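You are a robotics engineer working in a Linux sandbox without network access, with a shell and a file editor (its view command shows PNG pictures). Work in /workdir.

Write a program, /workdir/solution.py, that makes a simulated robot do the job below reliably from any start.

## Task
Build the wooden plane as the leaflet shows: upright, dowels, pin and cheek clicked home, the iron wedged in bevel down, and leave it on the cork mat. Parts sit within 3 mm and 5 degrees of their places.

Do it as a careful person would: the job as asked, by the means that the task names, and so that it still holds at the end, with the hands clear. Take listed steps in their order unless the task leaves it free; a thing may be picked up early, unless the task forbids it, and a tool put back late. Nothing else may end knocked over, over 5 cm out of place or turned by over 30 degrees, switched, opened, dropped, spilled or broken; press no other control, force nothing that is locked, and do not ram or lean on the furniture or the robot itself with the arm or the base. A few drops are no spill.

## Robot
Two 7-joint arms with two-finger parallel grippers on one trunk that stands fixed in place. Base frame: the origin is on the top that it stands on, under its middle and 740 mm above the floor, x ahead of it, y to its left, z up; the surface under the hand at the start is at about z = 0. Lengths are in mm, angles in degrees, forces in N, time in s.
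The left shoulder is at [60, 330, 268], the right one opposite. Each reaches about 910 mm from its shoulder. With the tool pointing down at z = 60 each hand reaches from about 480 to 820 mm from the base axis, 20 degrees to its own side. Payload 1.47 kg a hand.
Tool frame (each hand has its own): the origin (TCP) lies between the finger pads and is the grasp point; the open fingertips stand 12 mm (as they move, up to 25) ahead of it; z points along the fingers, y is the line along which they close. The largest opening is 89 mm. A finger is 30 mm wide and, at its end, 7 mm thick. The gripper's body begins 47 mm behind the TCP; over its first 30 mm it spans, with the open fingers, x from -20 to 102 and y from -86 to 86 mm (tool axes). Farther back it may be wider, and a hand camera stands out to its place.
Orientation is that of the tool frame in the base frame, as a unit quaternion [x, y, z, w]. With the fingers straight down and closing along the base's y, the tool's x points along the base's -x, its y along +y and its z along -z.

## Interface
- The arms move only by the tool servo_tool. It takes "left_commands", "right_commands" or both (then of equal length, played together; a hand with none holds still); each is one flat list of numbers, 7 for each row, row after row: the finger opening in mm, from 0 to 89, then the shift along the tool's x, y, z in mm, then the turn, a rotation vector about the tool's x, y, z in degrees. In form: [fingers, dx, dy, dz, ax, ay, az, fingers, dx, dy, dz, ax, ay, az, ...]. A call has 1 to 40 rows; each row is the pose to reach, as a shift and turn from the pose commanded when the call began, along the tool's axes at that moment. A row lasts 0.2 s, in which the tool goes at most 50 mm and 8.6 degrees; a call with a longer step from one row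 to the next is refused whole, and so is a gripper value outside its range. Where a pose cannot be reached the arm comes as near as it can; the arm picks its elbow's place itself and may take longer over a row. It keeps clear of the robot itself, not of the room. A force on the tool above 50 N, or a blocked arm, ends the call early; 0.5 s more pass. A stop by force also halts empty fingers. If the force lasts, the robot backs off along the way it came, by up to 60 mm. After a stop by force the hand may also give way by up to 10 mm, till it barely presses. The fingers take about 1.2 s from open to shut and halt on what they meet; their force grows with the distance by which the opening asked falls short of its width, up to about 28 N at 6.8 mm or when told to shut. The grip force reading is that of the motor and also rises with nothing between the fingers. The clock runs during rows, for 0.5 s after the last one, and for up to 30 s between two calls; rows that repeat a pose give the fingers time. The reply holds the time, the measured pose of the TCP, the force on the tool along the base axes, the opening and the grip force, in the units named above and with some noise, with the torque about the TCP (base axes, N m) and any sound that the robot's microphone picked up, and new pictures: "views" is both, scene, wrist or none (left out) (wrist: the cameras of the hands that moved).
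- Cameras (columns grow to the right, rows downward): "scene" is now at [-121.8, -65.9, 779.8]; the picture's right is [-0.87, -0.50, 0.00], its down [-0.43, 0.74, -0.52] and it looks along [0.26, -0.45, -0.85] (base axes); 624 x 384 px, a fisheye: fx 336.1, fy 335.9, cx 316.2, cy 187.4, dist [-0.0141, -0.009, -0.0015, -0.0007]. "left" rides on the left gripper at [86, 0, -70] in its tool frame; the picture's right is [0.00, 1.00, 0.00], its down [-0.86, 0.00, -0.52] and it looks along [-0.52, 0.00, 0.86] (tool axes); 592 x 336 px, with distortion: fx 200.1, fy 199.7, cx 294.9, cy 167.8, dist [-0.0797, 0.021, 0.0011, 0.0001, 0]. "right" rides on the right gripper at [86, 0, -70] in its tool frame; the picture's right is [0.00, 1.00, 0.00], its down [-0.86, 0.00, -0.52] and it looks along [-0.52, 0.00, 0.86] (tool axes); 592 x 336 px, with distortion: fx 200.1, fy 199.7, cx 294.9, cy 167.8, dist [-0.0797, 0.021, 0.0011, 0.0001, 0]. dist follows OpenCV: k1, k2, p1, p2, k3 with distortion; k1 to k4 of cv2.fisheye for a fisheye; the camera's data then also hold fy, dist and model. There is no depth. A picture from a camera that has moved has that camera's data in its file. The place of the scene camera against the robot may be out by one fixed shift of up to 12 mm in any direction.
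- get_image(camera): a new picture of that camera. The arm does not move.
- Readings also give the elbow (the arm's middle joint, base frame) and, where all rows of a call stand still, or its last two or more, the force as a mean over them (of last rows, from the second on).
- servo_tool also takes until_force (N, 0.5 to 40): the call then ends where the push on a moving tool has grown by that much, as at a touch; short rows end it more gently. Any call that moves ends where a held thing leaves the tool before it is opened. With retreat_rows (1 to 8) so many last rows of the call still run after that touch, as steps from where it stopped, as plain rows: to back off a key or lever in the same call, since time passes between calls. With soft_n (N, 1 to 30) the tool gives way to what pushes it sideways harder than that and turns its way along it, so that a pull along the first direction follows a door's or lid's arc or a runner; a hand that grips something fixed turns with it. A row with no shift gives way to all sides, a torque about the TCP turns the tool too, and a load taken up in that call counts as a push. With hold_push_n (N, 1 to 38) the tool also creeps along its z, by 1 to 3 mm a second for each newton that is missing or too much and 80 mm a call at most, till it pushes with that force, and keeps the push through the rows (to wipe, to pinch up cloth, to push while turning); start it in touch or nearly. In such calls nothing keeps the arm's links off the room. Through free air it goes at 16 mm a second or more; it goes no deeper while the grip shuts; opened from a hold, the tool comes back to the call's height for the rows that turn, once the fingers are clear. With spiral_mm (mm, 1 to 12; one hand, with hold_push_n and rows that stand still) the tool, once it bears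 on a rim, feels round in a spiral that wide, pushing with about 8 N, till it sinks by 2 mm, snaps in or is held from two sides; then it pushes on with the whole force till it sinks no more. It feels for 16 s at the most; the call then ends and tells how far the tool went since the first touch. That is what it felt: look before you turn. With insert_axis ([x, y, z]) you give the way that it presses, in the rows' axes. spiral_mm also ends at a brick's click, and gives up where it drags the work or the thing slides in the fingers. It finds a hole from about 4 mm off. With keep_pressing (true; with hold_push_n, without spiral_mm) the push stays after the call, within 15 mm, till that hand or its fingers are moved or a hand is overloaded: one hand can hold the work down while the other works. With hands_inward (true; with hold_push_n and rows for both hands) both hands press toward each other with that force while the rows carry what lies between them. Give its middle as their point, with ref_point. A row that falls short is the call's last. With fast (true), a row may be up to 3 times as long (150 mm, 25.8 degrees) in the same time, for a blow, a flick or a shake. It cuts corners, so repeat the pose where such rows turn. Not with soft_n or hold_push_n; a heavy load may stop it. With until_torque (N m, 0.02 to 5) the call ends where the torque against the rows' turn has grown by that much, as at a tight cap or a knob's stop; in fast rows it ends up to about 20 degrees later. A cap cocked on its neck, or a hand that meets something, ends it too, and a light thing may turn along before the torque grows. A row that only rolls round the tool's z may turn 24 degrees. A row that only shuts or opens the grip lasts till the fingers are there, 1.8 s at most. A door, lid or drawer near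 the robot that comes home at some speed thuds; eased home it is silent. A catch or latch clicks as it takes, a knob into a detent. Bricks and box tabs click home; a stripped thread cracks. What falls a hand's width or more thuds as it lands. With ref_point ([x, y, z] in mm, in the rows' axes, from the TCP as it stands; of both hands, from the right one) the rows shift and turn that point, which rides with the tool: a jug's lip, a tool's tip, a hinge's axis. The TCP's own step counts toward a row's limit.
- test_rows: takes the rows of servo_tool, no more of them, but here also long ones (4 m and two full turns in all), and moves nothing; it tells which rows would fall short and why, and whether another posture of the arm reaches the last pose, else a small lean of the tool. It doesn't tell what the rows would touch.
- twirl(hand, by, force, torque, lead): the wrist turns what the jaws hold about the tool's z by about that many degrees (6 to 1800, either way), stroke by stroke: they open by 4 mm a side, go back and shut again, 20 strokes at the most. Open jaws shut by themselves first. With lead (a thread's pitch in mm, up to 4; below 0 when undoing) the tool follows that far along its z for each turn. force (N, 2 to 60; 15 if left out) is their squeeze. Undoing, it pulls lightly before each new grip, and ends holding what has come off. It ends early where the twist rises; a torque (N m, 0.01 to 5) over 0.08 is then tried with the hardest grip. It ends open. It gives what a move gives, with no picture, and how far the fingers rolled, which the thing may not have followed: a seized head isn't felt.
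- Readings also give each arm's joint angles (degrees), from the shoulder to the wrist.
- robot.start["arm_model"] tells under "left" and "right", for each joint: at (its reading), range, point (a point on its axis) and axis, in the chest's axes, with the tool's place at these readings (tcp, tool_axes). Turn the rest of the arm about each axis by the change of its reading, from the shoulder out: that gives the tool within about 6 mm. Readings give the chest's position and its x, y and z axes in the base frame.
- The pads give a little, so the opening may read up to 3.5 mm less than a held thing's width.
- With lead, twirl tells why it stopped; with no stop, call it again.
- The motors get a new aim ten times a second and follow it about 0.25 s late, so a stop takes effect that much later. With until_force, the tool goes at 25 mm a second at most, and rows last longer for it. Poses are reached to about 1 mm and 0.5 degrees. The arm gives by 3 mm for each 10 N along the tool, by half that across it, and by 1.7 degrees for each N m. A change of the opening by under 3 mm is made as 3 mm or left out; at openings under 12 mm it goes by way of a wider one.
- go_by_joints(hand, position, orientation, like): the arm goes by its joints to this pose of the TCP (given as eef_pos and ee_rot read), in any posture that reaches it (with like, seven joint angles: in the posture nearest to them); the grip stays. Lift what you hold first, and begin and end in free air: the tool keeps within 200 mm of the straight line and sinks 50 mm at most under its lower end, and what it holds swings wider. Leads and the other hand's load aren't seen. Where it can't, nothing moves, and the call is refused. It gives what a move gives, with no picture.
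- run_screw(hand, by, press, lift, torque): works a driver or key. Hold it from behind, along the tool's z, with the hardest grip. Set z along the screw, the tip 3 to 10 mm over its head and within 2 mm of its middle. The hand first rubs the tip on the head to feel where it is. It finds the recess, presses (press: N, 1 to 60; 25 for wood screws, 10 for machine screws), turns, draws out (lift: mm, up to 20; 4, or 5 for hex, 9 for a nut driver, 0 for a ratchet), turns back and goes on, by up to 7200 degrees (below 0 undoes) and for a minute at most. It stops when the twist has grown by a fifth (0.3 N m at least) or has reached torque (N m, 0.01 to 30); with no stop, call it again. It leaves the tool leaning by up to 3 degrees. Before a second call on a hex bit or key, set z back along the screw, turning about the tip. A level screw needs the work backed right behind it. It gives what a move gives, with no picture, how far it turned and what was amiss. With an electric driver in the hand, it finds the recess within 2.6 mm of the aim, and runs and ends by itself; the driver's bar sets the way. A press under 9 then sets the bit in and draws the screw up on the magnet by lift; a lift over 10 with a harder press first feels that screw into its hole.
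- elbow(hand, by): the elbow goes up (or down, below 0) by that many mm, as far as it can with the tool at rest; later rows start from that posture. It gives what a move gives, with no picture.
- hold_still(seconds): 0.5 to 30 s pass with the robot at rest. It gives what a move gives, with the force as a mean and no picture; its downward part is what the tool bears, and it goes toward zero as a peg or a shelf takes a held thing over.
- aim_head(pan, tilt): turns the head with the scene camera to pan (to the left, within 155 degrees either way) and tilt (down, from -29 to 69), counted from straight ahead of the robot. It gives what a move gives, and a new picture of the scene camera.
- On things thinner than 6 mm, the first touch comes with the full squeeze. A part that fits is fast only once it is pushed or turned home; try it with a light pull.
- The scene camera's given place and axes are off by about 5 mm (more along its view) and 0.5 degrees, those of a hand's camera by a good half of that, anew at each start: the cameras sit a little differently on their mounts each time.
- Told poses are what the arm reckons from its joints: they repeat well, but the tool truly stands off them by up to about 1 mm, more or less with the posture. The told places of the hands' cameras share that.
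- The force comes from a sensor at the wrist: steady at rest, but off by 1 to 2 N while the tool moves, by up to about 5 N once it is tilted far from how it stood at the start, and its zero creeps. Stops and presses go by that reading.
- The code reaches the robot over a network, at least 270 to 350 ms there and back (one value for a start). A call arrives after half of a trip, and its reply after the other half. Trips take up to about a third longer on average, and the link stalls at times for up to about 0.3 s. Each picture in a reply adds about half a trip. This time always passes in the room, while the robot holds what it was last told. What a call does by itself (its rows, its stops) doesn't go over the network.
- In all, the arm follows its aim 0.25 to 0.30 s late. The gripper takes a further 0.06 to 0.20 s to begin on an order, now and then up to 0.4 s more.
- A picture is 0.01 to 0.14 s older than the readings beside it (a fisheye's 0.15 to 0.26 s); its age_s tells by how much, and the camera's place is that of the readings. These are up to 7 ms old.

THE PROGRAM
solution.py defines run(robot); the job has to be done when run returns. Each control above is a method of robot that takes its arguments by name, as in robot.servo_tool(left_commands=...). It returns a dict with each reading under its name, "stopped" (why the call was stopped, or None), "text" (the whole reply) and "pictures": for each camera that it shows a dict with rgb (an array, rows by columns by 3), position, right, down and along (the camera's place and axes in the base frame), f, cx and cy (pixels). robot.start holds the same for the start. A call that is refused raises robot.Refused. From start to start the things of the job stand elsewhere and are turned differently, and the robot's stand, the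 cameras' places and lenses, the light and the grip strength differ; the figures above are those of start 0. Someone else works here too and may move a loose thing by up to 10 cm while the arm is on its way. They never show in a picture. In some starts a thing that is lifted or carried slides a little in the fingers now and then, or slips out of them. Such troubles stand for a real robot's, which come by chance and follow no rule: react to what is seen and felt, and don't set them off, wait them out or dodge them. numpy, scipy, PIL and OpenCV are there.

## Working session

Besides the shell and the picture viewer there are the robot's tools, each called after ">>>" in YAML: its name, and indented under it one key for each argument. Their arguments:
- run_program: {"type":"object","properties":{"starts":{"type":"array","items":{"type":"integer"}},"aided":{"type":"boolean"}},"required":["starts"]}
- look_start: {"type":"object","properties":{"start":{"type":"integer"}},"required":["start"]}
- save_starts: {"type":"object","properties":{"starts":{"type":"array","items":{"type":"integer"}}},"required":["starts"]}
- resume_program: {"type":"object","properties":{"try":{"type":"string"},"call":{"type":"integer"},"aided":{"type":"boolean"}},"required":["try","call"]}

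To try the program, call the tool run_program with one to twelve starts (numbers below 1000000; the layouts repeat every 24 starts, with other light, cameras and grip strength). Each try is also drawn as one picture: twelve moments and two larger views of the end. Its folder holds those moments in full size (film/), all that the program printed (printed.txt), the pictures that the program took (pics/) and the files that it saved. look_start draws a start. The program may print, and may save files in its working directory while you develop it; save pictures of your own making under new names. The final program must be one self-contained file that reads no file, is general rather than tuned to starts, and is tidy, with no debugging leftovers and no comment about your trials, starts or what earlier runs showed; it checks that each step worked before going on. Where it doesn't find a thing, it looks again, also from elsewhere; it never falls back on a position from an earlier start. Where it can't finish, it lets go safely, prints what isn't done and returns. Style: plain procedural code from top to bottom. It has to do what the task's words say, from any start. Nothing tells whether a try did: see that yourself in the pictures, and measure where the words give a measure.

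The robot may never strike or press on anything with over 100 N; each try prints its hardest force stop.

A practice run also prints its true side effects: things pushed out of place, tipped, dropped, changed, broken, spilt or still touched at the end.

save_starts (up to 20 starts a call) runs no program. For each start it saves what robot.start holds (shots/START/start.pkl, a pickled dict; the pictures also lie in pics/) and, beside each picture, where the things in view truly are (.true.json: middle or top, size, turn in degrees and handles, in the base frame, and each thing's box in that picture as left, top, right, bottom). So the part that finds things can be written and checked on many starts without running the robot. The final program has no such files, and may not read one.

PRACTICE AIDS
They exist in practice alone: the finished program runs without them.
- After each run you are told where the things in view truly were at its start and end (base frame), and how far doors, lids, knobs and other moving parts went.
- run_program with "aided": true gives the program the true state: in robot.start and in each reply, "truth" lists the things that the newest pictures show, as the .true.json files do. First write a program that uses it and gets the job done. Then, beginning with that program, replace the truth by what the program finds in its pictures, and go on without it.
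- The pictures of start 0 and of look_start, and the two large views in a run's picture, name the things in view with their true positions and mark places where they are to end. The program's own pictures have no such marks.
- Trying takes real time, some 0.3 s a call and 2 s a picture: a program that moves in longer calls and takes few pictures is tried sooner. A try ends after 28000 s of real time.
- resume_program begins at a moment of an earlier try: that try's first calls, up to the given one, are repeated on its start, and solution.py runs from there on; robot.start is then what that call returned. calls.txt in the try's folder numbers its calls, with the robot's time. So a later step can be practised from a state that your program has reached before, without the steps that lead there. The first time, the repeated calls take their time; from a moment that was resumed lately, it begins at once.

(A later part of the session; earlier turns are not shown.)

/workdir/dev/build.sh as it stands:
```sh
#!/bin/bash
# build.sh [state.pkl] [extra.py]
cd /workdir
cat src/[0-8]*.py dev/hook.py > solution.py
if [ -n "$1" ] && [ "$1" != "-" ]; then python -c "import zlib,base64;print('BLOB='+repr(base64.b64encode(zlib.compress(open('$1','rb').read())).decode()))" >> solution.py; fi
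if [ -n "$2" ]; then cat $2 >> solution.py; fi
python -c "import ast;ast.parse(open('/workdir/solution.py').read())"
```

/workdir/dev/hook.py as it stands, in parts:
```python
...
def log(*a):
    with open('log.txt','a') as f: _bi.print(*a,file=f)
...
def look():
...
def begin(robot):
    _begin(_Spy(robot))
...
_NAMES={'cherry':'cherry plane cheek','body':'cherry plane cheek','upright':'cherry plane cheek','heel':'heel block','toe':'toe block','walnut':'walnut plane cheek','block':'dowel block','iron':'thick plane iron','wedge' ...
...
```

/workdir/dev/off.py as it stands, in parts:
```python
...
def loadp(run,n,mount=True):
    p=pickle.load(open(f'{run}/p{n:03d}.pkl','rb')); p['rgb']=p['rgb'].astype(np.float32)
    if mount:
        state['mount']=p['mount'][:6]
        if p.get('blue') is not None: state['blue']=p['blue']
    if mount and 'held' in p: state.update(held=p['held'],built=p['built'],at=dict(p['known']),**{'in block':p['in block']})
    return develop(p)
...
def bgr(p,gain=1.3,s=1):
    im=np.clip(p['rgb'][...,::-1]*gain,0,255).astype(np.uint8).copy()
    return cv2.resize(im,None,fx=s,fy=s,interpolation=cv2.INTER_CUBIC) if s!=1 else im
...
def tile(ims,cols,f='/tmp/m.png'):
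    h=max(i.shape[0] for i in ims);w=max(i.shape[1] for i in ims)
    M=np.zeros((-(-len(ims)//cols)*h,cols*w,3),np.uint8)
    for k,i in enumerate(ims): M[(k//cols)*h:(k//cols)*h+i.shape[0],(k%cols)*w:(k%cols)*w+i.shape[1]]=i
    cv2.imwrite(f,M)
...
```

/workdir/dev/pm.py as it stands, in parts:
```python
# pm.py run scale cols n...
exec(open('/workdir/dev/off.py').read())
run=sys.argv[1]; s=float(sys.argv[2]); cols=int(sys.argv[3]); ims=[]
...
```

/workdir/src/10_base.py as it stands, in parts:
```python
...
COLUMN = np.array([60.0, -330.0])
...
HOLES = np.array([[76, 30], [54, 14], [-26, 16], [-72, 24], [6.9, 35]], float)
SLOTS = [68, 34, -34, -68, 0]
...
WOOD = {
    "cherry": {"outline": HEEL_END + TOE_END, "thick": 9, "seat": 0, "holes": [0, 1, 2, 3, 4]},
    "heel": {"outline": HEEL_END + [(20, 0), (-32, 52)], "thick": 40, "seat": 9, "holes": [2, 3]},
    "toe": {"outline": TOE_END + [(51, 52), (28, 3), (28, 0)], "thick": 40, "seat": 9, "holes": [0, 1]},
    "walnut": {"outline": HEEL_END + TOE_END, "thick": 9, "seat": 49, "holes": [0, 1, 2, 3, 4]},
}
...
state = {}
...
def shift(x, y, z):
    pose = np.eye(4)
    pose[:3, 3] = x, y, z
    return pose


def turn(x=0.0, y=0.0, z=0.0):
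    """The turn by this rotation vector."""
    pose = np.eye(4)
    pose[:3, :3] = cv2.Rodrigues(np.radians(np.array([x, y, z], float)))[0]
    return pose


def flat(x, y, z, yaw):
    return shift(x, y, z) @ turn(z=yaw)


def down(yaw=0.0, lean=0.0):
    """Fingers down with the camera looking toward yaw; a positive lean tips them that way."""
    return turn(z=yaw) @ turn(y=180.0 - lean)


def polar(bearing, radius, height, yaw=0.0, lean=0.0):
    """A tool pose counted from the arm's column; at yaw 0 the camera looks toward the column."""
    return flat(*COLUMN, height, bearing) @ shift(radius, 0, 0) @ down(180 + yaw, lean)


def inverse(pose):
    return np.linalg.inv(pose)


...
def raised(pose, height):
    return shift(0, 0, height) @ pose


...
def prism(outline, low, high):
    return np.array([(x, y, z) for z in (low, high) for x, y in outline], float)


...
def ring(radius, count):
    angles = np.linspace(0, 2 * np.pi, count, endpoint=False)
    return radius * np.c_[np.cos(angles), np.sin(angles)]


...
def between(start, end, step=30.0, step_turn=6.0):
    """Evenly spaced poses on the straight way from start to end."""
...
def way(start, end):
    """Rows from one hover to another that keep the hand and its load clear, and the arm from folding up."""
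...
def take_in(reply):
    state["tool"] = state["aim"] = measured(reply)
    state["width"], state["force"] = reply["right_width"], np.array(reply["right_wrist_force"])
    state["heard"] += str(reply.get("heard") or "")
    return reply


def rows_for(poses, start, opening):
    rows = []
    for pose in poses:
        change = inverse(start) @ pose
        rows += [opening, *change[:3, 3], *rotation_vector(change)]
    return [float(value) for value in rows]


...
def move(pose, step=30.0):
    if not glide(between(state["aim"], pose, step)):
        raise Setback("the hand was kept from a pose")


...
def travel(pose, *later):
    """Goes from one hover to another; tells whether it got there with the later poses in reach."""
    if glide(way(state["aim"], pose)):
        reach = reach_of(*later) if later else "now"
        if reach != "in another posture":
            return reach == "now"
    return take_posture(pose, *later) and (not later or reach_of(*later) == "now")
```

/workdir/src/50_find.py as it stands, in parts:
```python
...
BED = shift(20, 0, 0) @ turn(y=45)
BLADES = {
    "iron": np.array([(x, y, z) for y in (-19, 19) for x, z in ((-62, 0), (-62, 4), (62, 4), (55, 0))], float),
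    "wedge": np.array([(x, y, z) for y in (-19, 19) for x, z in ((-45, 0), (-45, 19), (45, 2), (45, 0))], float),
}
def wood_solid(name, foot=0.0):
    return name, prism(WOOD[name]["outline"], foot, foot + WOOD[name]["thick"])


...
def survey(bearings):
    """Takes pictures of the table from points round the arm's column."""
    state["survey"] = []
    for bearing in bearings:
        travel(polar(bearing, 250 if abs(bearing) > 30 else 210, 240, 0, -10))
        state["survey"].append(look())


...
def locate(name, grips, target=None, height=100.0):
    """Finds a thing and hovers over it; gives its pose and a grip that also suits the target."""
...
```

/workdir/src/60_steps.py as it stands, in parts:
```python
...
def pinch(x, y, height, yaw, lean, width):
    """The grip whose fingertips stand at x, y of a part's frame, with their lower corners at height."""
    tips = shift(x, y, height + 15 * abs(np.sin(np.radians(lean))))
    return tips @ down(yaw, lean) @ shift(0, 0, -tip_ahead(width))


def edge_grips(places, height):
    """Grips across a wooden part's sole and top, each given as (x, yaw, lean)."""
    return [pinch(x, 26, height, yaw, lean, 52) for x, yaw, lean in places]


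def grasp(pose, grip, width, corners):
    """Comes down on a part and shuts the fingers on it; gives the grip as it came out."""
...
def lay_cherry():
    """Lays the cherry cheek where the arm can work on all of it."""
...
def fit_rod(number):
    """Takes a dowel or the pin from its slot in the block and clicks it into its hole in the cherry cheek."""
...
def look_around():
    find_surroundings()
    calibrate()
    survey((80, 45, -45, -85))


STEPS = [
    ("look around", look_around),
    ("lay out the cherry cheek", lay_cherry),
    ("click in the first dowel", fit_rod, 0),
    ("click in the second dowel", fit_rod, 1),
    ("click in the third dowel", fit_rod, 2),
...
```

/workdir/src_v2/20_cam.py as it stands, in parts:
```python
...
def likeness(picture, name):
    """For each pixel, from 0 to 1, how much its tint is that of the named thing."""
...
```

```bash
cd /workdir; grep ">>" runs/036_start18/log.txt | cut -c1-250 | sed -E "s/\.0([],)])/\1/g"
```

```text
   >> 8 hand [ 7.42  0.62 -0.07] F [-1.84  1.    0.56] [([253, -317, 52], 50, -91), ([253, -312, 46], 44, -91), ([253, -294, 30], 90, -91)]
   >> 10 hand [ 8.55  0.82 -0.36] F [-4.74 -0.6   3.47] [([254, -318, 51], 50, -91), ([253, -312, 46], 44, -91), ([253, -294, 30], 90, -91)]
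   >> 11 hand [ 9.19  1.02 -0.43] F [-4.88 -1.2   6.72] [([254, -318, 50], 50, -91), ([253, -312, 46], 44, -91), ([253, -294, 30], 90, -91)]
   >> 12 hand [10.11  1.42 -0.5 ] F [-7.35 -2.1   8.63] [([254, -319, 50], 50, -91), ([254, -312, 46], 44, -91), ([253, -294, 30], 90, -91)]
   >> 13 hand [10.81  1.72 -0.36] F [-9.26 -1.3  10.11] [([254, -319, 49], 50, -91), ([254, -312, 46], 44, -91), ([253, -294, 30], 90, -91)]
   >> 14 hand [11.8   1.73 -0.5 ] F [-9.83 -1.5  10.4 ] [([254, -320, 49], 50, -91), ([254, -312, 46], 44, -91), ([253, -294, 30], 90, -91)]
   >> 15 hand [12.51  1.73 -0.5 ] F [-10.04  -1.4   10.33] [([254, -320, 48], 50, -91), ([254, -312, 46], 44, -91), ([253, -294, 30], 90, -91)]
   >> 16 hand [13.22  1.83 -0.5 ] F [-12.72  -2.1   12.03] [([255, -321, 48], 50, -91), ([254, -312, 46], 44, -91), ([254, -294, 30], 90, -91)]
   >> 17 hand [14.07  1.83 -0.5 ] F [-13.01  -2.2   12.31] [([255, -321, 47], 50, -91), ([254, -312, 46], 44, -91), ([254, -294, 30], 90, -91)]
   >> 19 hand [15.48  1.74 -0.64] F [-16.76  -0.91  11.95] [([255, -322, 46], 50, -91), ([254, -312, 46], 45, -91), ([254, -294, 30], 90, -91)]
   >> 21 hand [15.98  1.84 -0.57] F [-19.73  -0.82  12.52] [([255, -323, 46], 50, -90), ([254, -312, 46], 45, -91), ([254, -294, 30], 90, -90)]
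   >> 23 hand [17.11  1.84 -0.29] F [-28.99  -2.53  15.56] [([255, -323, 45], 50, -90), ([254, -312, 47], 45, -91), ([254, -294, 30], 90, -90)]
   >> 25 hand [17.46  1.84 -0.22] F [-33.01  -3.04  17.47] [([255, -323, 45], 51, -90), ([254, -312, 47], 45, -90), ([254, -294, 30], 90, -90)]
```

```bash
cd /workdir; cat > /tmp/drop_test.py <<'E'
def rods_truth():
    return [(t['name'][:5],t['centre'],t['yaw'],t['tilt']) for t in state['truth'] if t['name'] in('plane dowel','brass cross pin') and t['tilt']>3]
def views_of(point,height):
    x,y=point[:2]-COLUMN; bearing=np.degrees(np.arctan2(y,x)); r=np.clip(np.hypot(x,y),190,420)
    for yaw in (-70,0,70):
        if travel(polar(bearing,r,height,yaw,-10)): look()
def run(robot):
    begin(robot); state['step']=0
    rng=np.random.default_rng(int(abs(robot.start['right_eef_pos'][0]*100+robot.start['pictures']['right']['rgb'].sum()))%9999)
    look_around(); lay_cherry(); fit_rod(0); fit_rod(1)
    for number in (2,3,4):
      try:
        name, width = ("pin", 10) if number == 4 else ("dowel", 8)
        corners = prism(ring(width / 2, 16), 0, 55)
        in_block, in_cheek = shift(SLOTS[number], 0, 8), shift(*HOLES[number], 3)
        hold = shift(0, 0, 55) @ down(0, 15)
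        state["opening"] = 89
        block, grip = locate("block", [in_block @ turn(z=yaw) @ hold for yaw in (0, 180)], height=75)
        source = block @ grip @ inverse(hold)
        grip = grasp(source, hold, width, corners)
        seat=state['at']['body']@in_cheek@grip
        up=raised(source@grip,72)
        poses=between(state['aim'],up,10)+way(up,raised(seat,75))+between(raised(seat,75),raised(seat,12),10)
        k=int(rng.integers(2,len(poses)-2))
        rows=rows_for(poses[:k],state['aim'],0)+rows_for(poses[k:k+3]+[poses[min(k+2,len(poses)-1)]],state['aim'],22)
        take_in(state['robot'].servo_tool(right_commands=rows)); state['held']=None; state['opening']=89
        state['in block'].discard(number)
        at=state['tool'][:3,3]; state['robot'].hold_still(seconds=3)
        move(raised(state['aim'],max(140-at[2],5))); views_of(at,130)
        log('>> drop',number,'phase %d/%d'%(k,len(poses)),'at',at,rods_truth())
        new=[t for t in rods_truth() if all(np.linalg.norm(np.array(t[1])-o)>3 for o in state.setdefault('old',[]))]
        for t in new:
            state['old'].append(np.array(t[1])); views_of(np.array(t[1]),100); log('>> later',rods_truth())
      except Setback as e: log('>> setback',e)
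    survey((80,45,0,-45)); log('>> end',rods_truth())
E
dev/build.sh - /tmp/drop_test.py
```

```text
(no output)
```

>>> run_program:
  starts: [0,3,7,13,14,20]
  aided: true

```text
start 0: the program ran to its end; ended at 366 s after 160 calls; force stops 0; side effects: none; picture: runs/037_start0/film.png
truly, at the start (base frame, mm): cork mat top [165.0, -330.0, 4.0], turned -90.0 degrees; cherry plane cheek middle [193.0, -329.0, 9.0], turned -100.0 degrees; heel block middle [172.0, -112.0, 20.0], turned -115.0 degrees; toe block middle [80.0, -119.0, 20.0], turned -89.0 degrees; thick plane iron middle [243.0, -558.0, 18.0], turned -104.0 degrees; plane wedge middle [175.0, -542.0, 21.0], turned -104.0 degrees; plane dowel middle [280.0, -42.0, 36.0], turned -89.0 degrees; plane dowel middle [280.0, -76.0, 36.0], turned -89.0 degrees; plane dowel middle [281.0, -144.0, 36.0], turned -89.0 degrees; plane dowel middle [281.0, -178.0, 36.0], turned -89.0 degrees; brass cross pin middle [280.0, -110.0, 36.0], turned -89.0 degrees; walnut plane cheek middle [22.0, -527.0, 5.0], turned -72.0 degrees; dowel block middle [280.0, -110.0, 12.0], turned -89.0 degrees; ribbed rest middle [209.0, -550.0, 8.0], turned -104.0 degrees; raised panel middle [225.0, 108.0, 9.0], turned -90.0 degrees; wooden plane leaflet middle [440.0, -332.0, 133.0], turned -97.0 degrees
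truly, at the end (base frame, mm): cork mat top [165.0, -330.0, 4.0], turned -90.0 degrees; cherry plane cheek middle [262.0, -330.0, 9.0], turned -90.0 degrees; heel block middle [172.0, -112.0, 20.0], turned -115.0 degrees; toe block middle [80.0, -119.0, 20.0], turned -89.0 degrees; thick plane iron middle [243.0, -558.0, 18.0], turned -104.0 degrees; plane wedge middle [175.0, -542.0, 21.0], turned -104.0 degrees; plane dowel middle [263.0, -277.0, 17.0], turned -12.0 degrees; plane dowel middle [325.0, -122.0, 4.0], turned 1.0 degrees; plane dowel middle [250.0, -384.0, 35.0], turned -90.0 degrees; plane dowel middle [266.0, -406.0, 35.0], turned -90.0 degrees; brass cross pin middle [273.0, -359.0, 18.0], turned -178.0 degrees; walnut plane cheek middle [22.0, -527.0, 5.0], turned -72.0 degrees; ribbed rest middle [209.0, -550.0, 8.0], turned -104.0 degrees; wooden plane leaflet middle [440.0, -332.0, 133.0], turned -97.0 degrees; panelled door leaflet middle [479.0, 420.0, 133.0], turned -90.0 degrees; raised panel middle [225.0, 200.0, 9.0], turned -90.0 degrees

start 3: the program ran to its end; ended at 362 s after 154 calls; force stops 0; side effects: none; picture: runs/037_start3/film.png
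truly, at the start (base frame, mm): cork mat top [165.0, -330.0, 4.0], turned -90.0 degrees; cherry plane cheek middle [184.0, -338.0, 9.0], turned -82.0 degrees; heel block middle [149.0, -89.0, 20.0], turned -97.0 degrees; toe block middle [37.0, -136.0, 20.0], turned -85.0 degrees; thick plane iron middle [263.0, -568.0, 18.0], turned -116.0 degrees; plane wedge middle [200.0, -537.0, 21.0], turned -116.0 degrees; plane dowel middle [330.0, -11.0, 36.0], turned -104.0 degrees; plane dowel middle [322.0, -44.0, 36.0], turned -104.0 degrees; plane dowel middle [305.0, -110.0, 36.0], turned -104.0 degrees; plane dowel middle [297.0, -143.0, 36.0], turned -104.0 degrees; brass cross pin middle [313.0, -77.0, 36.0], turned -104.0 degrees; walnut plane cheek middle [62.0, -617.0, 5.0], turned -71.0 degrees; dowel block middle [313.0, -77.0, 12.0], turned -104.0 degrees; ribbed rest middle [232.0, -552.0, 8.0], turned -116.0 degrees; raised panel middle [225.0, 108.0, 9.0], turned -90.0 degrees; raised panel middle [225.0, 200.0, 9.0], turned -90.0 degrees
truly, at the end (base frame, mm): cork mat top [165.0, -330.0, 4.0], turned -90.0 degrees; cherry plane cheek middle [258.0, -334.0, 9.0], turned -90.0 degrees; heel block middle [149.0, -89.0, 20.0], turned -97.0 degrees; toe block middle [37.0, -136.0, 20.0], turned -85.0 degrees; thick plane iron middle [263.0, -568.0, 18.0], turned -116.0 degrees; plane wedge middle [200.0, -537.0, 21.0], turned -116.0 degrees; plane dowel middle [274.0, -282.0, 17.0], turned -162.0 degrees; plane dowel middle [248.0, -308.0, 36.0], turned -100.0 degrees; plane dowel middle [247.0, -388.0, 35.0], turned -114.0 degrees; plane dowel middle [263.0, -410.0, 35.0], turned -89.0 degrees; brass cross pin middle [357.0, -123.0, 5.0], turned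 -102.0 degrees; walnut plane cheek middle [62.0, -617.0, 5.0], turned -71.0 degrees; ribbed rest middle [232.0, -552.0, 8.0], turned -116.0 degrees; wooden plane leaflet middle [499.0, -374.0, 133.0], turned -94.0 degrees; panelled door leaflet middle [479.0, 420.0, 133.0], turned -90.0 degrees; raised panel middle [225.0, 200.0, 9.0], turned -90.0 degrees

start 7: the program ran to its end; ended at 332 s after 149 calls; force stops 0; side effects: none; picture: runs/037_start7/film.png
truly, at the start (base frame, mm): cork mat top [165.0, -330.0, 4.0], turned -90.0 degrees; cherry plane cheek middle [224.0, -335.0, 9.0], turned -79.0 degrees; heel block middle [175.0, -120.0, 20.0], turned -105.0 degrees; toe block middle [63.0, -88.0, 20.0], turned -94.0 degrees; thick plane iron middle [277.0, -597.0, 18.0], turned -109.0 degrees; plane wedge middle [211.0, -575.0, 21.0], turned -109.0 degrees; plane dowel middle [271.0, -43.0, 36.0], turned -92.0 degrees; plane dowel middle [270.0, -77.0, 36.0], turned -92.0 degrees; plane dowel middle [268.0, -145.0, 36.0], turned -92.0 degrees; plane dowel middle [267.0, -179.0, 36.0], turned -92.0 degrees; brass cross pin middle [269.0, -111.0, 36.0], turned -92.0 degrees; walnut plane cheek middle [54.0, -595.0, 5.0], turned -99.0 degrees; dowel block middle [269.0, -111.0, 12.0], turned -92.0 degrees; wooden plane leaflet middle [451.0, -280.0, 133.0], turned -83.0 degrees; ribbed rest middle [244.0, -586.0, 8.0], turned -109.0 degrees; raised panel middle [225.0, 108.0, 9.0], turned -90.0 degrees
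truly, at the end (base frame, mm): cork mat top [165.0, -330.0, 4.0], turned -90.0 degrees; cherry plane cheek middle [264.0, -335.0, 9.0], turned -89.0 degrees; heel block middle [175.0, -120.0, 20.0], turned -105.0 degrees; toe block middle [63.0, -88.0, 20.0], turned -94.0 degrees; thick plane iron middle [277.0, -597.0, 18.0], turned -109.0 degrees; plane wedge middle [211.0, -575.0, 21.0], turned -109.0 degrees; plane dowel middle [276.0, -51.0, 52.0], turned -92.0 degrees; plane dowel middle [288.0, -226.0, 32.0], turned -90.0 degrees; plane dowel middle [253.0, -389.0, 35.0], turned -89.0 degrees; plane dowel middle [270.0, -411.0, 35.0], turned 91.0 degrees; brass cross pin middle [306.0, -223.0, 5.0], turned -162.0 degrees; walnut plane cheek middle [54.0, -595.0, 5.0], turned -99.0 degrees; ribbed rest middle [244.0, -586.0, 8.0], turned -109.0 degrees; wooden plane leaflet middle [451.0, -280.0, 133.0], turned -83.0 degrees; panelled door leaflet middle [479.0, 420.0, 133.0], turned -90.0 degrees; raised panel middle [225.0, 200.0, 9.0], turned -90.0 degrees

start 13: the program ran to its end; ended at 372 s after 162 calls; force stops 0; side effects: none; picture: runs/037_start13/film.png
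truly, at the start (base frame, mm): cork mat top [165.0, -330.0, 4.0], turned -90.0 degrees; cherry plane cheek middle [201.0, -338.0, 9.0], turned -90.0 degrees; heel block middle [191.0, -128.0, 20.0], turned -91.0 degrees; toe block middle [88.0, -105.0, 20.0], turned -75.0 degrees; thick plane iron middle [277.0, -573.0, 18.0], turned -111.0 degrees; plane wedge middle [212.0, -548.0, 21.0], turned -111.0 degrees; plane dowel middle [266.0, -57.0, 36.0], turned -84.0 degrees; plane dowel middle [273.0, -125.0, 36.0], turned -84.0 degrees; plane dowel middle [276.0, -158.0, 36.0], turned -84.0 degrees; brass cross pin middle [270.0, -91.0, 36.0], turned -84.0 degrees; walnut plane cheek middle [4.0, -565.0, 5.0], turned -102.0 degrees; wooden plane leaflet middle [475.0, -253.0, 133.0], turned -90.0 degrees; dowel block middle [270.0, -91.0, 12.0], turned -84.0 degrees; ribbed rest middle [245.0, -561.0, 8.0], turned -111.0 degrees; raised panel middle [225.0, 108.0, 9.0], turned -90.0 degrees
truly, at the end (base frame, mm): cork mat top [165.0, -330.0, 4.0], turned -90.0 degrees; cherry plane cheek middle [261.0, -335.0, 9.0], turned -90.0 degrees; heel block middle [191.0, -128.0, 20.0], turned -91.0 degrees; toe block middle [88.0, -105.0, 20.0], turned -75.0 degrees; thick plane iron middle [277.0, -573.0, 18.0], turned -111.0 degrees; plane wedge middle [212.0, -548.0, 21.0], turned -111.0 degrees; plane dowel middle [282.0, -183.0, 20.0], turned -107.0 degrees; plane dowel middle [321.0, -193.0, 4.0], turned 130.0 degrees; plane dowel middle [249.0, -389.0, 35.0], turned -90.0 degrees; plane dowel middle [265.0, -411.0, 35.0], turned -90.0 degrees; brass cross pin middle [330.0, -307.0, 5.0], turned -87.0 degrees; walnut plane cheek middle [4.0, -565.0, 5.0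], turned -102.0 degrees; ribbed rest middle [245.0, -561.0, 8.0], turned -111.0 degrees; wooden plane leaflet middle [475.0, -253.0, 133.0], turned -90.0 degrees; panelled door leaflet middle [479.0, 420.0, 133.0], turned -90.0 degrees; raised panel middle [225.0, 200.0, 9.0], turned -90.0 degrees

start 14: the program ran to its end; ended at 360 s after 152 calls; force stops 0; side effects: none; picture: runs/037_start14/film.png
truly, at the start (base frame, mm): cork mat top [165.0, -330.0, 4.0], turned -90.0 degrees; cherry plane cheek middle [187.0, -329.0, 9.0], turned -98.0 degrees; heel block middle [166.0, -74.0, 20.0], turned -69.0 degrees; toe block middle [31.0, -143.0, 20.0], turned -113.0 degrees; thick plane iron middle [219.0, -569.0, 18.0], turned -86.0 degrees; plane wedge middle [149.0, -574.0, 21.0], turned -86.0 degrees; plane dowel middle [253.0, -39.0, 36.0], turned -73.0 degrees; plane dowel middle [263.0, -71.0, 36.0], turned -73.0 degrees; plane dowel middle [283.0, -136.0, 36.0], turned -73.0 degrees; plane dowel middle [293.0, -169.0, 36.0], turned -73.0 degrees; brass cross pin middle [273.0, -104.0, 36.0], turned -73.0 degrees; walnut plane cheek middle [38.0, -569.0, 5.0], turned -100.0 degrees; wooden plane leaflet middle [448.0, -228.0, 133.0], turned -88.0 degrees; dowel block middle [273.0, -104.0, 12.0], turned -73.0 degrees; ribbed rest middle [184.0, -571.0, 8.0], turned -86.0 degrees; raised panel middle [225.0, 108.0, 9.0], turned -90.0 degrees
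truly, at the end (base frame, mm): cork mat top [165.0, -330.0, 4.0], turned -90.0 degrees; cherry plane cheek middle [259.0, -334.0, 9.0], turned -89.0 degrees; heel block middle [166.0, -74.0, 20.0], turned -69.0 degrees; toe block middle [31.0, -143.0, 20.0], turned -113.0 degrees; thick plane iron middle [219.0, -569.0, 18.0], turned -86.0 degrees; plane wedge middle [149.0, -574.0, 21.0], turned -86.0 degrees; plane dowel middle [178.0, -161.0, 4.0], turned -51.0 degrees; plane dowel middle [261.0, -72.0, 36.0], turned -59.0 degrees; plane dowel middle [248.0, -389.0, 35.0], turned -89.0 degrees; plane dowel middle [264.0, -410.0, 35.0], turned 91.0 degrees; brass cross pin middle [268.0, -341.0, 36.0], turned -90.0 degrees; walnut plane cheek middle [38.0, -569.0, 5.0], turned -100.0 degrees; ribbed rest middle [184.0, -571.0, 8.0], turned -86.0 degrees; wooden plane leaflet middle [448.0, -228.0, 133.0], turned -88.0 degrees; panelled door leaflet middle [479.0, 420.0, 133.0], turned -90.0 degrees; raised panel middle [225.0, 200.0, 9.0], turned -90.0 degrees

start 20: the program ran to its end; ended at 398 s after 165 calls; force stops 0; side effects: none; picture: runs/037_start20/film.png
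truly, at the start (base frame, mm): cork mat top [165.0, -330.0, 4.0], turned -90.0 degrees; cherry plane cheek middle [223.0, -337.0, 9.0], turned -90.0 degrees; heel block middle [142.0, -88.0, 20.0], turned -80.0 degrees; toe block middle [46.0, -113.0, 20.0], turned -73.0 degrees; thick plane iron middle [240.0, -545.0, 18.0], turned -69.0 degrees; plane wedge middle [175.0, -570.0, 21.0], turned -69.0 degrees; plane dowel middle [234.0, -93.0, 36.0], turned -81.0 degrees; plane dowel middle [239.0, -126.0, 36.0], turned -81.0 degrees; brass cross pin middle [228.0, -59.0, 36.0], turned -81.0 degrees; walnut plane cheek middle [6.0, -558.0, 5.0], turned -103.0 degrees; dowel block middle [228.0, -59.0, 12.0], turned -81.0 degrees; ribbed rest middle [208.0, -557.0, 8.0], turned -69.0 degrees; raised panel middle [225.0, 108.0, 9.0], turned -90.0 degrees; wooden plane leaflet middle [467.0, -374.0, 133.0], turned -106.0 degrees; raised panel middle [225.0, 200.0, 9.0], turned -90.0 degrees
truly, at the end (base frame, mm): cork mat top [165.0, -330.0, 4.0], turned -90.0 degrees; cherry plane cheek middle [261.0, -332.0, 9.0], turned -90.0 degrees; heel block middle [142.0, -88.0, 20.0], turned -80.0 degrees; toe block middle [46.0, -113.0, 20.0], turned -73.0 degrees; thick plane iron middle [240.0, -545.0, 18.0], turned -69.0 degrees; plane wedge middle [175.0, -570.0, 21.0], turned -69.0 degrees; plane dowel middle [192.0, -257.0, 8.0], turned 125.0 degrees; plane dowel middle [263.0, -310.0, 17.0], turned 158.0 degrees; plane dowel middle [249.0, -386.0, 35.0], turned -64.0 degrees; plane dowel middle [265.0, -408.0, 35.0], turned -90.0 degrees; brass cross pin middle [270.0, -339.0, 36.0], turned -30.0 degrees; walnut plane cheek middle [6.0, -558.0, 5.0], turned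 -103.0 degrees; ribbed rest middle [208.0, -557.0, 8.0], turned -69.0 degrees; wooden plane leaflet middle [467.0, -374.0, 133.0], turned -106.0 degrees; panelled door leaflet middle [479.0, 420.0, 133.0], turned -90.0 degrees; raised panel middle [225.0, 200.0, 9.0], turned -90.0 degrees
```

```bash
cd /workdir; for d in runs/037_*; do echo $d; grep ">>" $d/log.txt | grep -v later | cut -c1-250 | sed -E "s/\.0([],)])/\1/g"; done
```

```text
runs/037_start0
>> drop 2 phase 8/28 at [ 293.7 -142.7  135.2] [('plane', [325, -122, 4], 1, 90)]
>> drop 3 phase 18/28 at [ 259.6 -257.9  137.3] [('plane', [263, -277, 17], -12, 90), ('plane', [325, -122, 4], 1, 90)]
>> drop 4 phase 18/28 at [ 270.2 -334.8  136. ] [('plane', [263, -277, 17], -12, 90), ('plane', [325, -122, 4], 1, 90), ('brass', [273, -359, 18], -178, 90)]
>> end [('plane', [263, -277, 17], -12, 90), ('plane', [325, -122, 4], 1, 90), ('brass', [273, -359, 18], -178, 90)]
runs/037_start13
>> drop 2 phase 13/28 at [ 283.2 -240.4  135.9] [('plane', [321, -193, 4], 130, 90)]
>> drop 3 phase 15/28 at [ 273.4 -230.9  135.4] [('plane', [282, -183, 20], -107, 50), ('plane', [321, -193, 4], 130, 90)]
>> drop 4 phase 17/28 at [ 268.7 -342.9  136.8] [('plane', [282, -183, 20], -107, 50), ('plane', [321, -193, 4], 130, 90), ('brass', [330, -307, 5], -87, 90)]
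>> end [('plane', [282, -183, 20], -107, 50), ('plane', [321, -193, 4], 130, 90), ('brass', [330, -307, 5], -87, 90)]
runs/037_start14
>> drop 2 phase 2/28 at [262.8 -73.9 108.1] []
>> drop 3 phase 17/28 at [ 257.7 -262.   136. ] [('plane', [178, -161, 4], -51, 90)]
>> drop 4 phase 24/28 at [ 267.1 -340.3   84.4] [('plane', [178, -161, 4], -51, 90)]
>> end [('plane', [178, -161, 4], -51, 90)]
runs/037_start20
>> drop 2 phase 18/28 at [ 249.8 -303.9  136.8] [('plane', [254, -307, 17], -21, 90)]
>> drop 3 phase 19/28 at [ 256.4 -258.9  126.6] [('plane', [192, -257, 8], 125, 90), ('plane', [263, -310, 17], 159, 90)]
>> drop 4 phase 24/28 at [ 268.3 -337.4   83.7] [('plane', [192, -257, 8], 125, 90), ('plane', [263, -310, 17], 158, 90)]
>> end [('plane', [192, -257, 8], 125, 90), ('plane', [263, -310, 17], 158, 90)]
runs/037_start3
>> drop 2 phase 23/28 at [ 246.6 -308.5   92.4] []
>> drop 3 phase 21/28 at [ 256.3 -261.4  110.4] [('plane', [274, -282, 17], -162, 90)]
>> drop 4 phase 9/28 at [ 329.  -179.9  136.4] [('plane', [274, -282, 17], -162, 90), ('brass', [357, -123, 5], -102, 90)]
>> end [('plane', [274, -282, 17], -162, 90), ('brass', [357, -123, 5], -102, 90)]
runs/037_start7
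>> drop 2 phase 14/28 at [ 278.6 -264.   136.1] []
>> drop 3 phase 8/28 at [ 287.9 -104.8  137.2] []
>> drop 4 phase 11/28 at [ 300.4 -235.1  136.6] [('brass', [306, -223, 5], -162, 90)]
>> end [('brass', [306, -223, 5], -162, 90)]
```

```bash
cd /workdir; for s in 0 13 7 20; do grep -E "look |>>" runs/037_start$s/log.txt | awk '/views_of|>>/' | cut -c1-14 | tr -d '\n' | sed 's/   look//g; s/ vi[a-z]*//g'; echo; done; python - <<'E'
exec(open('/workdir/dev/off.py').read())
import re
def later(run):
    L=[l for l in open(run+'/log.txt') if 'look ' in l and 'views_of' in l or l.startswith('>>')]
    return [int(L[i-2].split()[1]) for i,l in enumerate(L) if l.startswith('>> later') and 'look' in L[i-2]]
ims=[]
for s in (0,13,7,20):
    run='runs/037_start%d'%s
    for n in later(run)[-2:]:
        p=loadp(run,n); im=bgr(p,gain=1.2); cv2.putText(im,'%d/%d'%(s,n),(4,14),0,0.5,(0,255,255),1); ims.append(im)
tile(ims[:6],2)
E
```

```text
 20 21 22>> drop 2 phas 23 24 25>> later [('pl 27 28 29>> drop 3 phas 30 31 32>> later [('pl 34 35 36>> drop 4 phas 37 38 39>> later [('pl>> end [('plan
 20 21 22>> drop 2 phas 23 24 25>> later [('pl 27 28 29>> drop 3 phas 30 31 32>> later [('pl 34 35 36>> drop 4 phas 37 38 39>> later [('pl>> end [('plan
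 20 21 22>> drop 2 phas 24 25 26>> drop 3 phas 28 29 30>> drop 4 phas 31 32 33>> later [('br>> end [('bras
 20 21 22>> drop 2 phas 23 24 25>> later [('pl 27 28 29>> drop 3 phas 30 31>> later [('pl 32 33 34>> later [('pl 36 37 38>> drop 4 phas>> end [('plan
```

View /tmp/m.png

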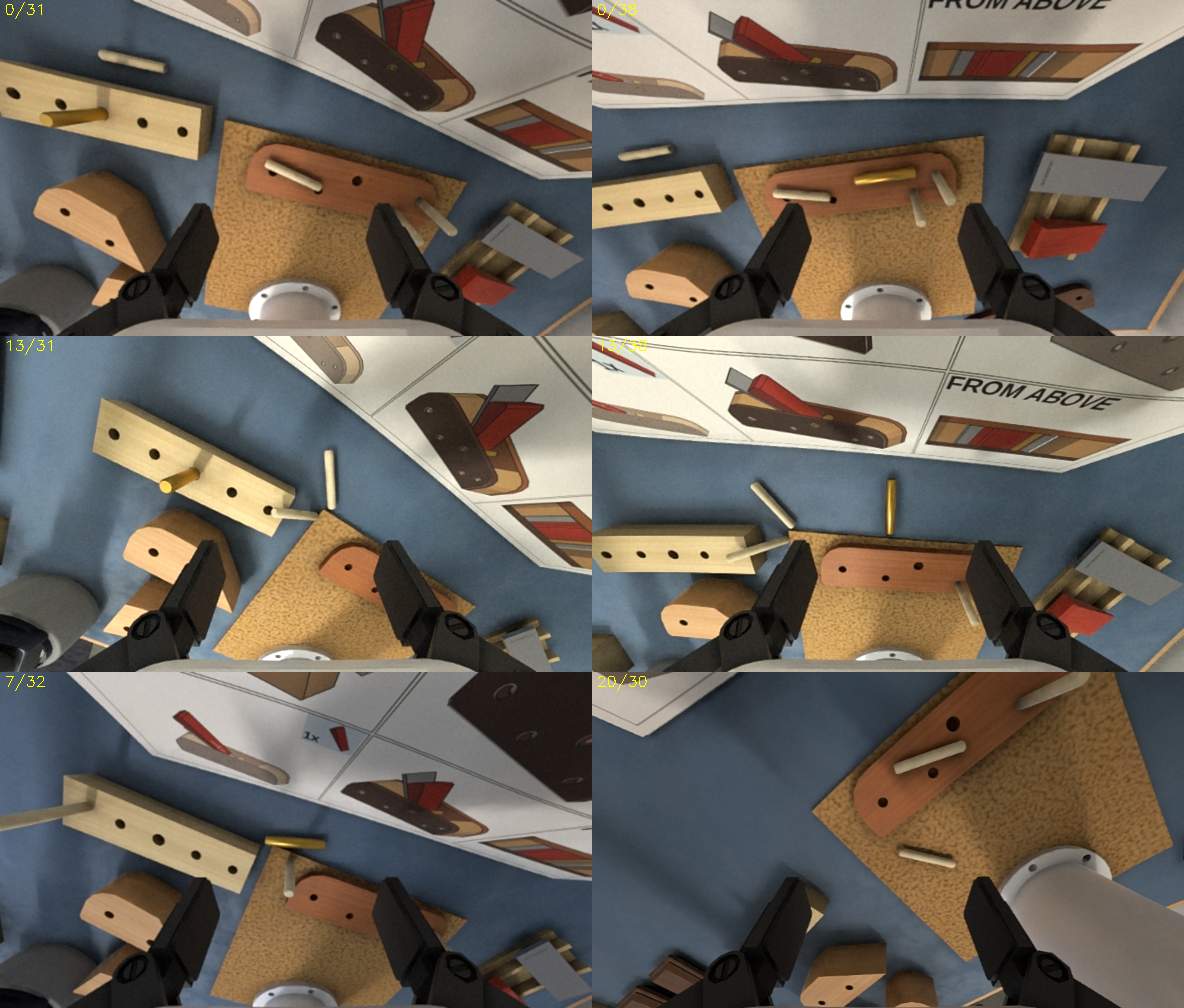

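```bash
cd /workdir; python - <<'E'
exec(open('/workdir/dev/off.py').read())
ims=[]
for s,n in ((0,38),(13,31),(7,32),(20,30),(3,34),(14,34)):
    try: p=loadp('runs/037_start%d'%s,n)
    except Exception as e: print(e); continue
    a=likeness(p,'dowel'); b=likeness(p,'pin')
    im=np.dstack([b*0,a,b])*255*p['clear'][...,None]*0.8+0.2*p['rgb'][...,::-1]
    ims.append(im.astype(np.uint8))
tile(ims,2)
E
```

```text
(no output)
```

View /tmp/m.png

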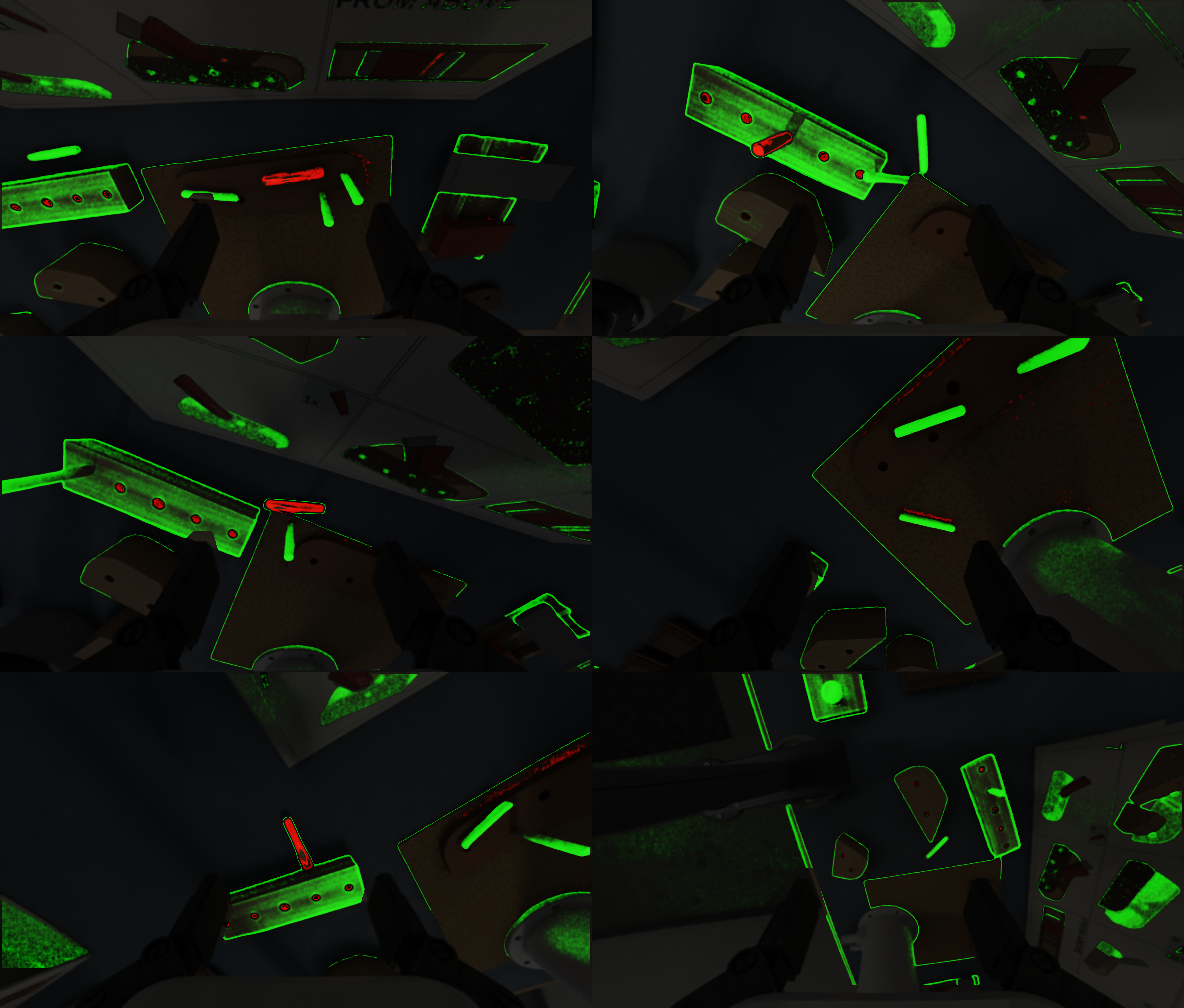

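```bash
cd /workdir; cat > /tmp/drop_test2.py <<'E'
def part_truth(name):
    return [(t['centre'],t['yaw'],t['tilt'],t['foot_top_z']) for t in state['truth'] if t['name']==_NAMES[name]]
def views_of(point,height):
    x,y=point[:2]-COLUMN; bearing=np.degrees(np.arctan2(y,x)); r=np.clip(np.hypot(x,y),190,420)
    for yaw in (-70,0,70):
        if travel(polar(bearing,r,height,yaw,-10)): look()
def drop_on(poses,rng,width,name,lo=6):
    k=int(rng.integers(lo,len(poses)-2))
    rows=rows_for(poses[:k],state['aim'],width-12)+rows_for(poses[k:k+3]+[poses[min(k+2,len(poses)-1)]],state['aim'],width+10)
    take_in(state['robot'].servo_tool(right_commands=rows[-280:])); state['held']=None; state['opening']=89
    at=state['tool'][:3,3]; state['robot'].hold_still(seconds=2)
    move(raised(state['aim'],max(170-at[2],5))); views_of(at,160)
    log('>> drop',name,'phase %d/%d'%(k,len(poses)),'at',at,part_truth(name))
def run(robot):
    begin(robot); state['step']=0
    rng=np.random.default_rng(int(abs(robot.start['right_eef_pos'][0]*100+robot.start['pictures']['right']['rgb'].sum()))%9999)
    for k in range(7): STEPS[k][1](*STEPS[k][2:])
    for name in ('iron','wedge'):
      try:
        state['opening']=89
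        body=flat(251,-330,4,-90)
        if name=='iron': in_body,mouth,grips=BED@shift(-66,0,0),63.5,[pinch(-45, 0, -3.5, 180, -15, 38), pinch(-53, 0, -3, 0, 0, 38), pinch(-53, 0, -5, 0, -15, 38)]
        else: in_body,mouth,grips=BED@shift(-54.5,0,4),57.5,[pinch(-30, 0, 1, yaw, lean, 38) for yaw, lean in ((180, -15), (0, 0), (0, -15), (0, 10))]
        source, grip = locate(name, grips, body @ in_body, 80)
        grip = grasp(source, grip, 38, BLADES[name])
        bed=body@in_body; up=raised(source@grip,105)
        poses=between(state['aim'],up,15)+way(up,raised(shift(*-bed[:3,0]*(mouth+8))@bed@grip,45))
        drop_on(poses[:len(poses)*3//5],rng,38,name,3)
      except Setback as e: log('>> setback',e)
    for k in (7,8,9):
      try:
        name,places=STEPS[k][2:]; part=WOOD[name]
        grips = edge_grips(places, 1.5 if name == "walnut" else 20); state["opening"] = 89; body=state['at']['body']
        source, grip = locate(name, grips, raised(body, part["seat"]))
        grip = grasp(source, grip, 52, wood_solid(name)[1])
        seat = raised(body, part["seat"]) @ grip; mouth=58-part['seat']; up=raised(source@grip,80)
        poses=between(state['aim'],up,15)+way(up,raised(seat,mouth+18))+between(raised(seat,mouth+18),raised(seat,mouth+3),4)
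        drop_on(poses,rng,52,name,4)
      except Setback as e: log('>> setback',e)
    survey((80,45,0,-45,-85))
E
dev/build.sh - /tmp/drop_test2.py
```

```text
(no output)
```

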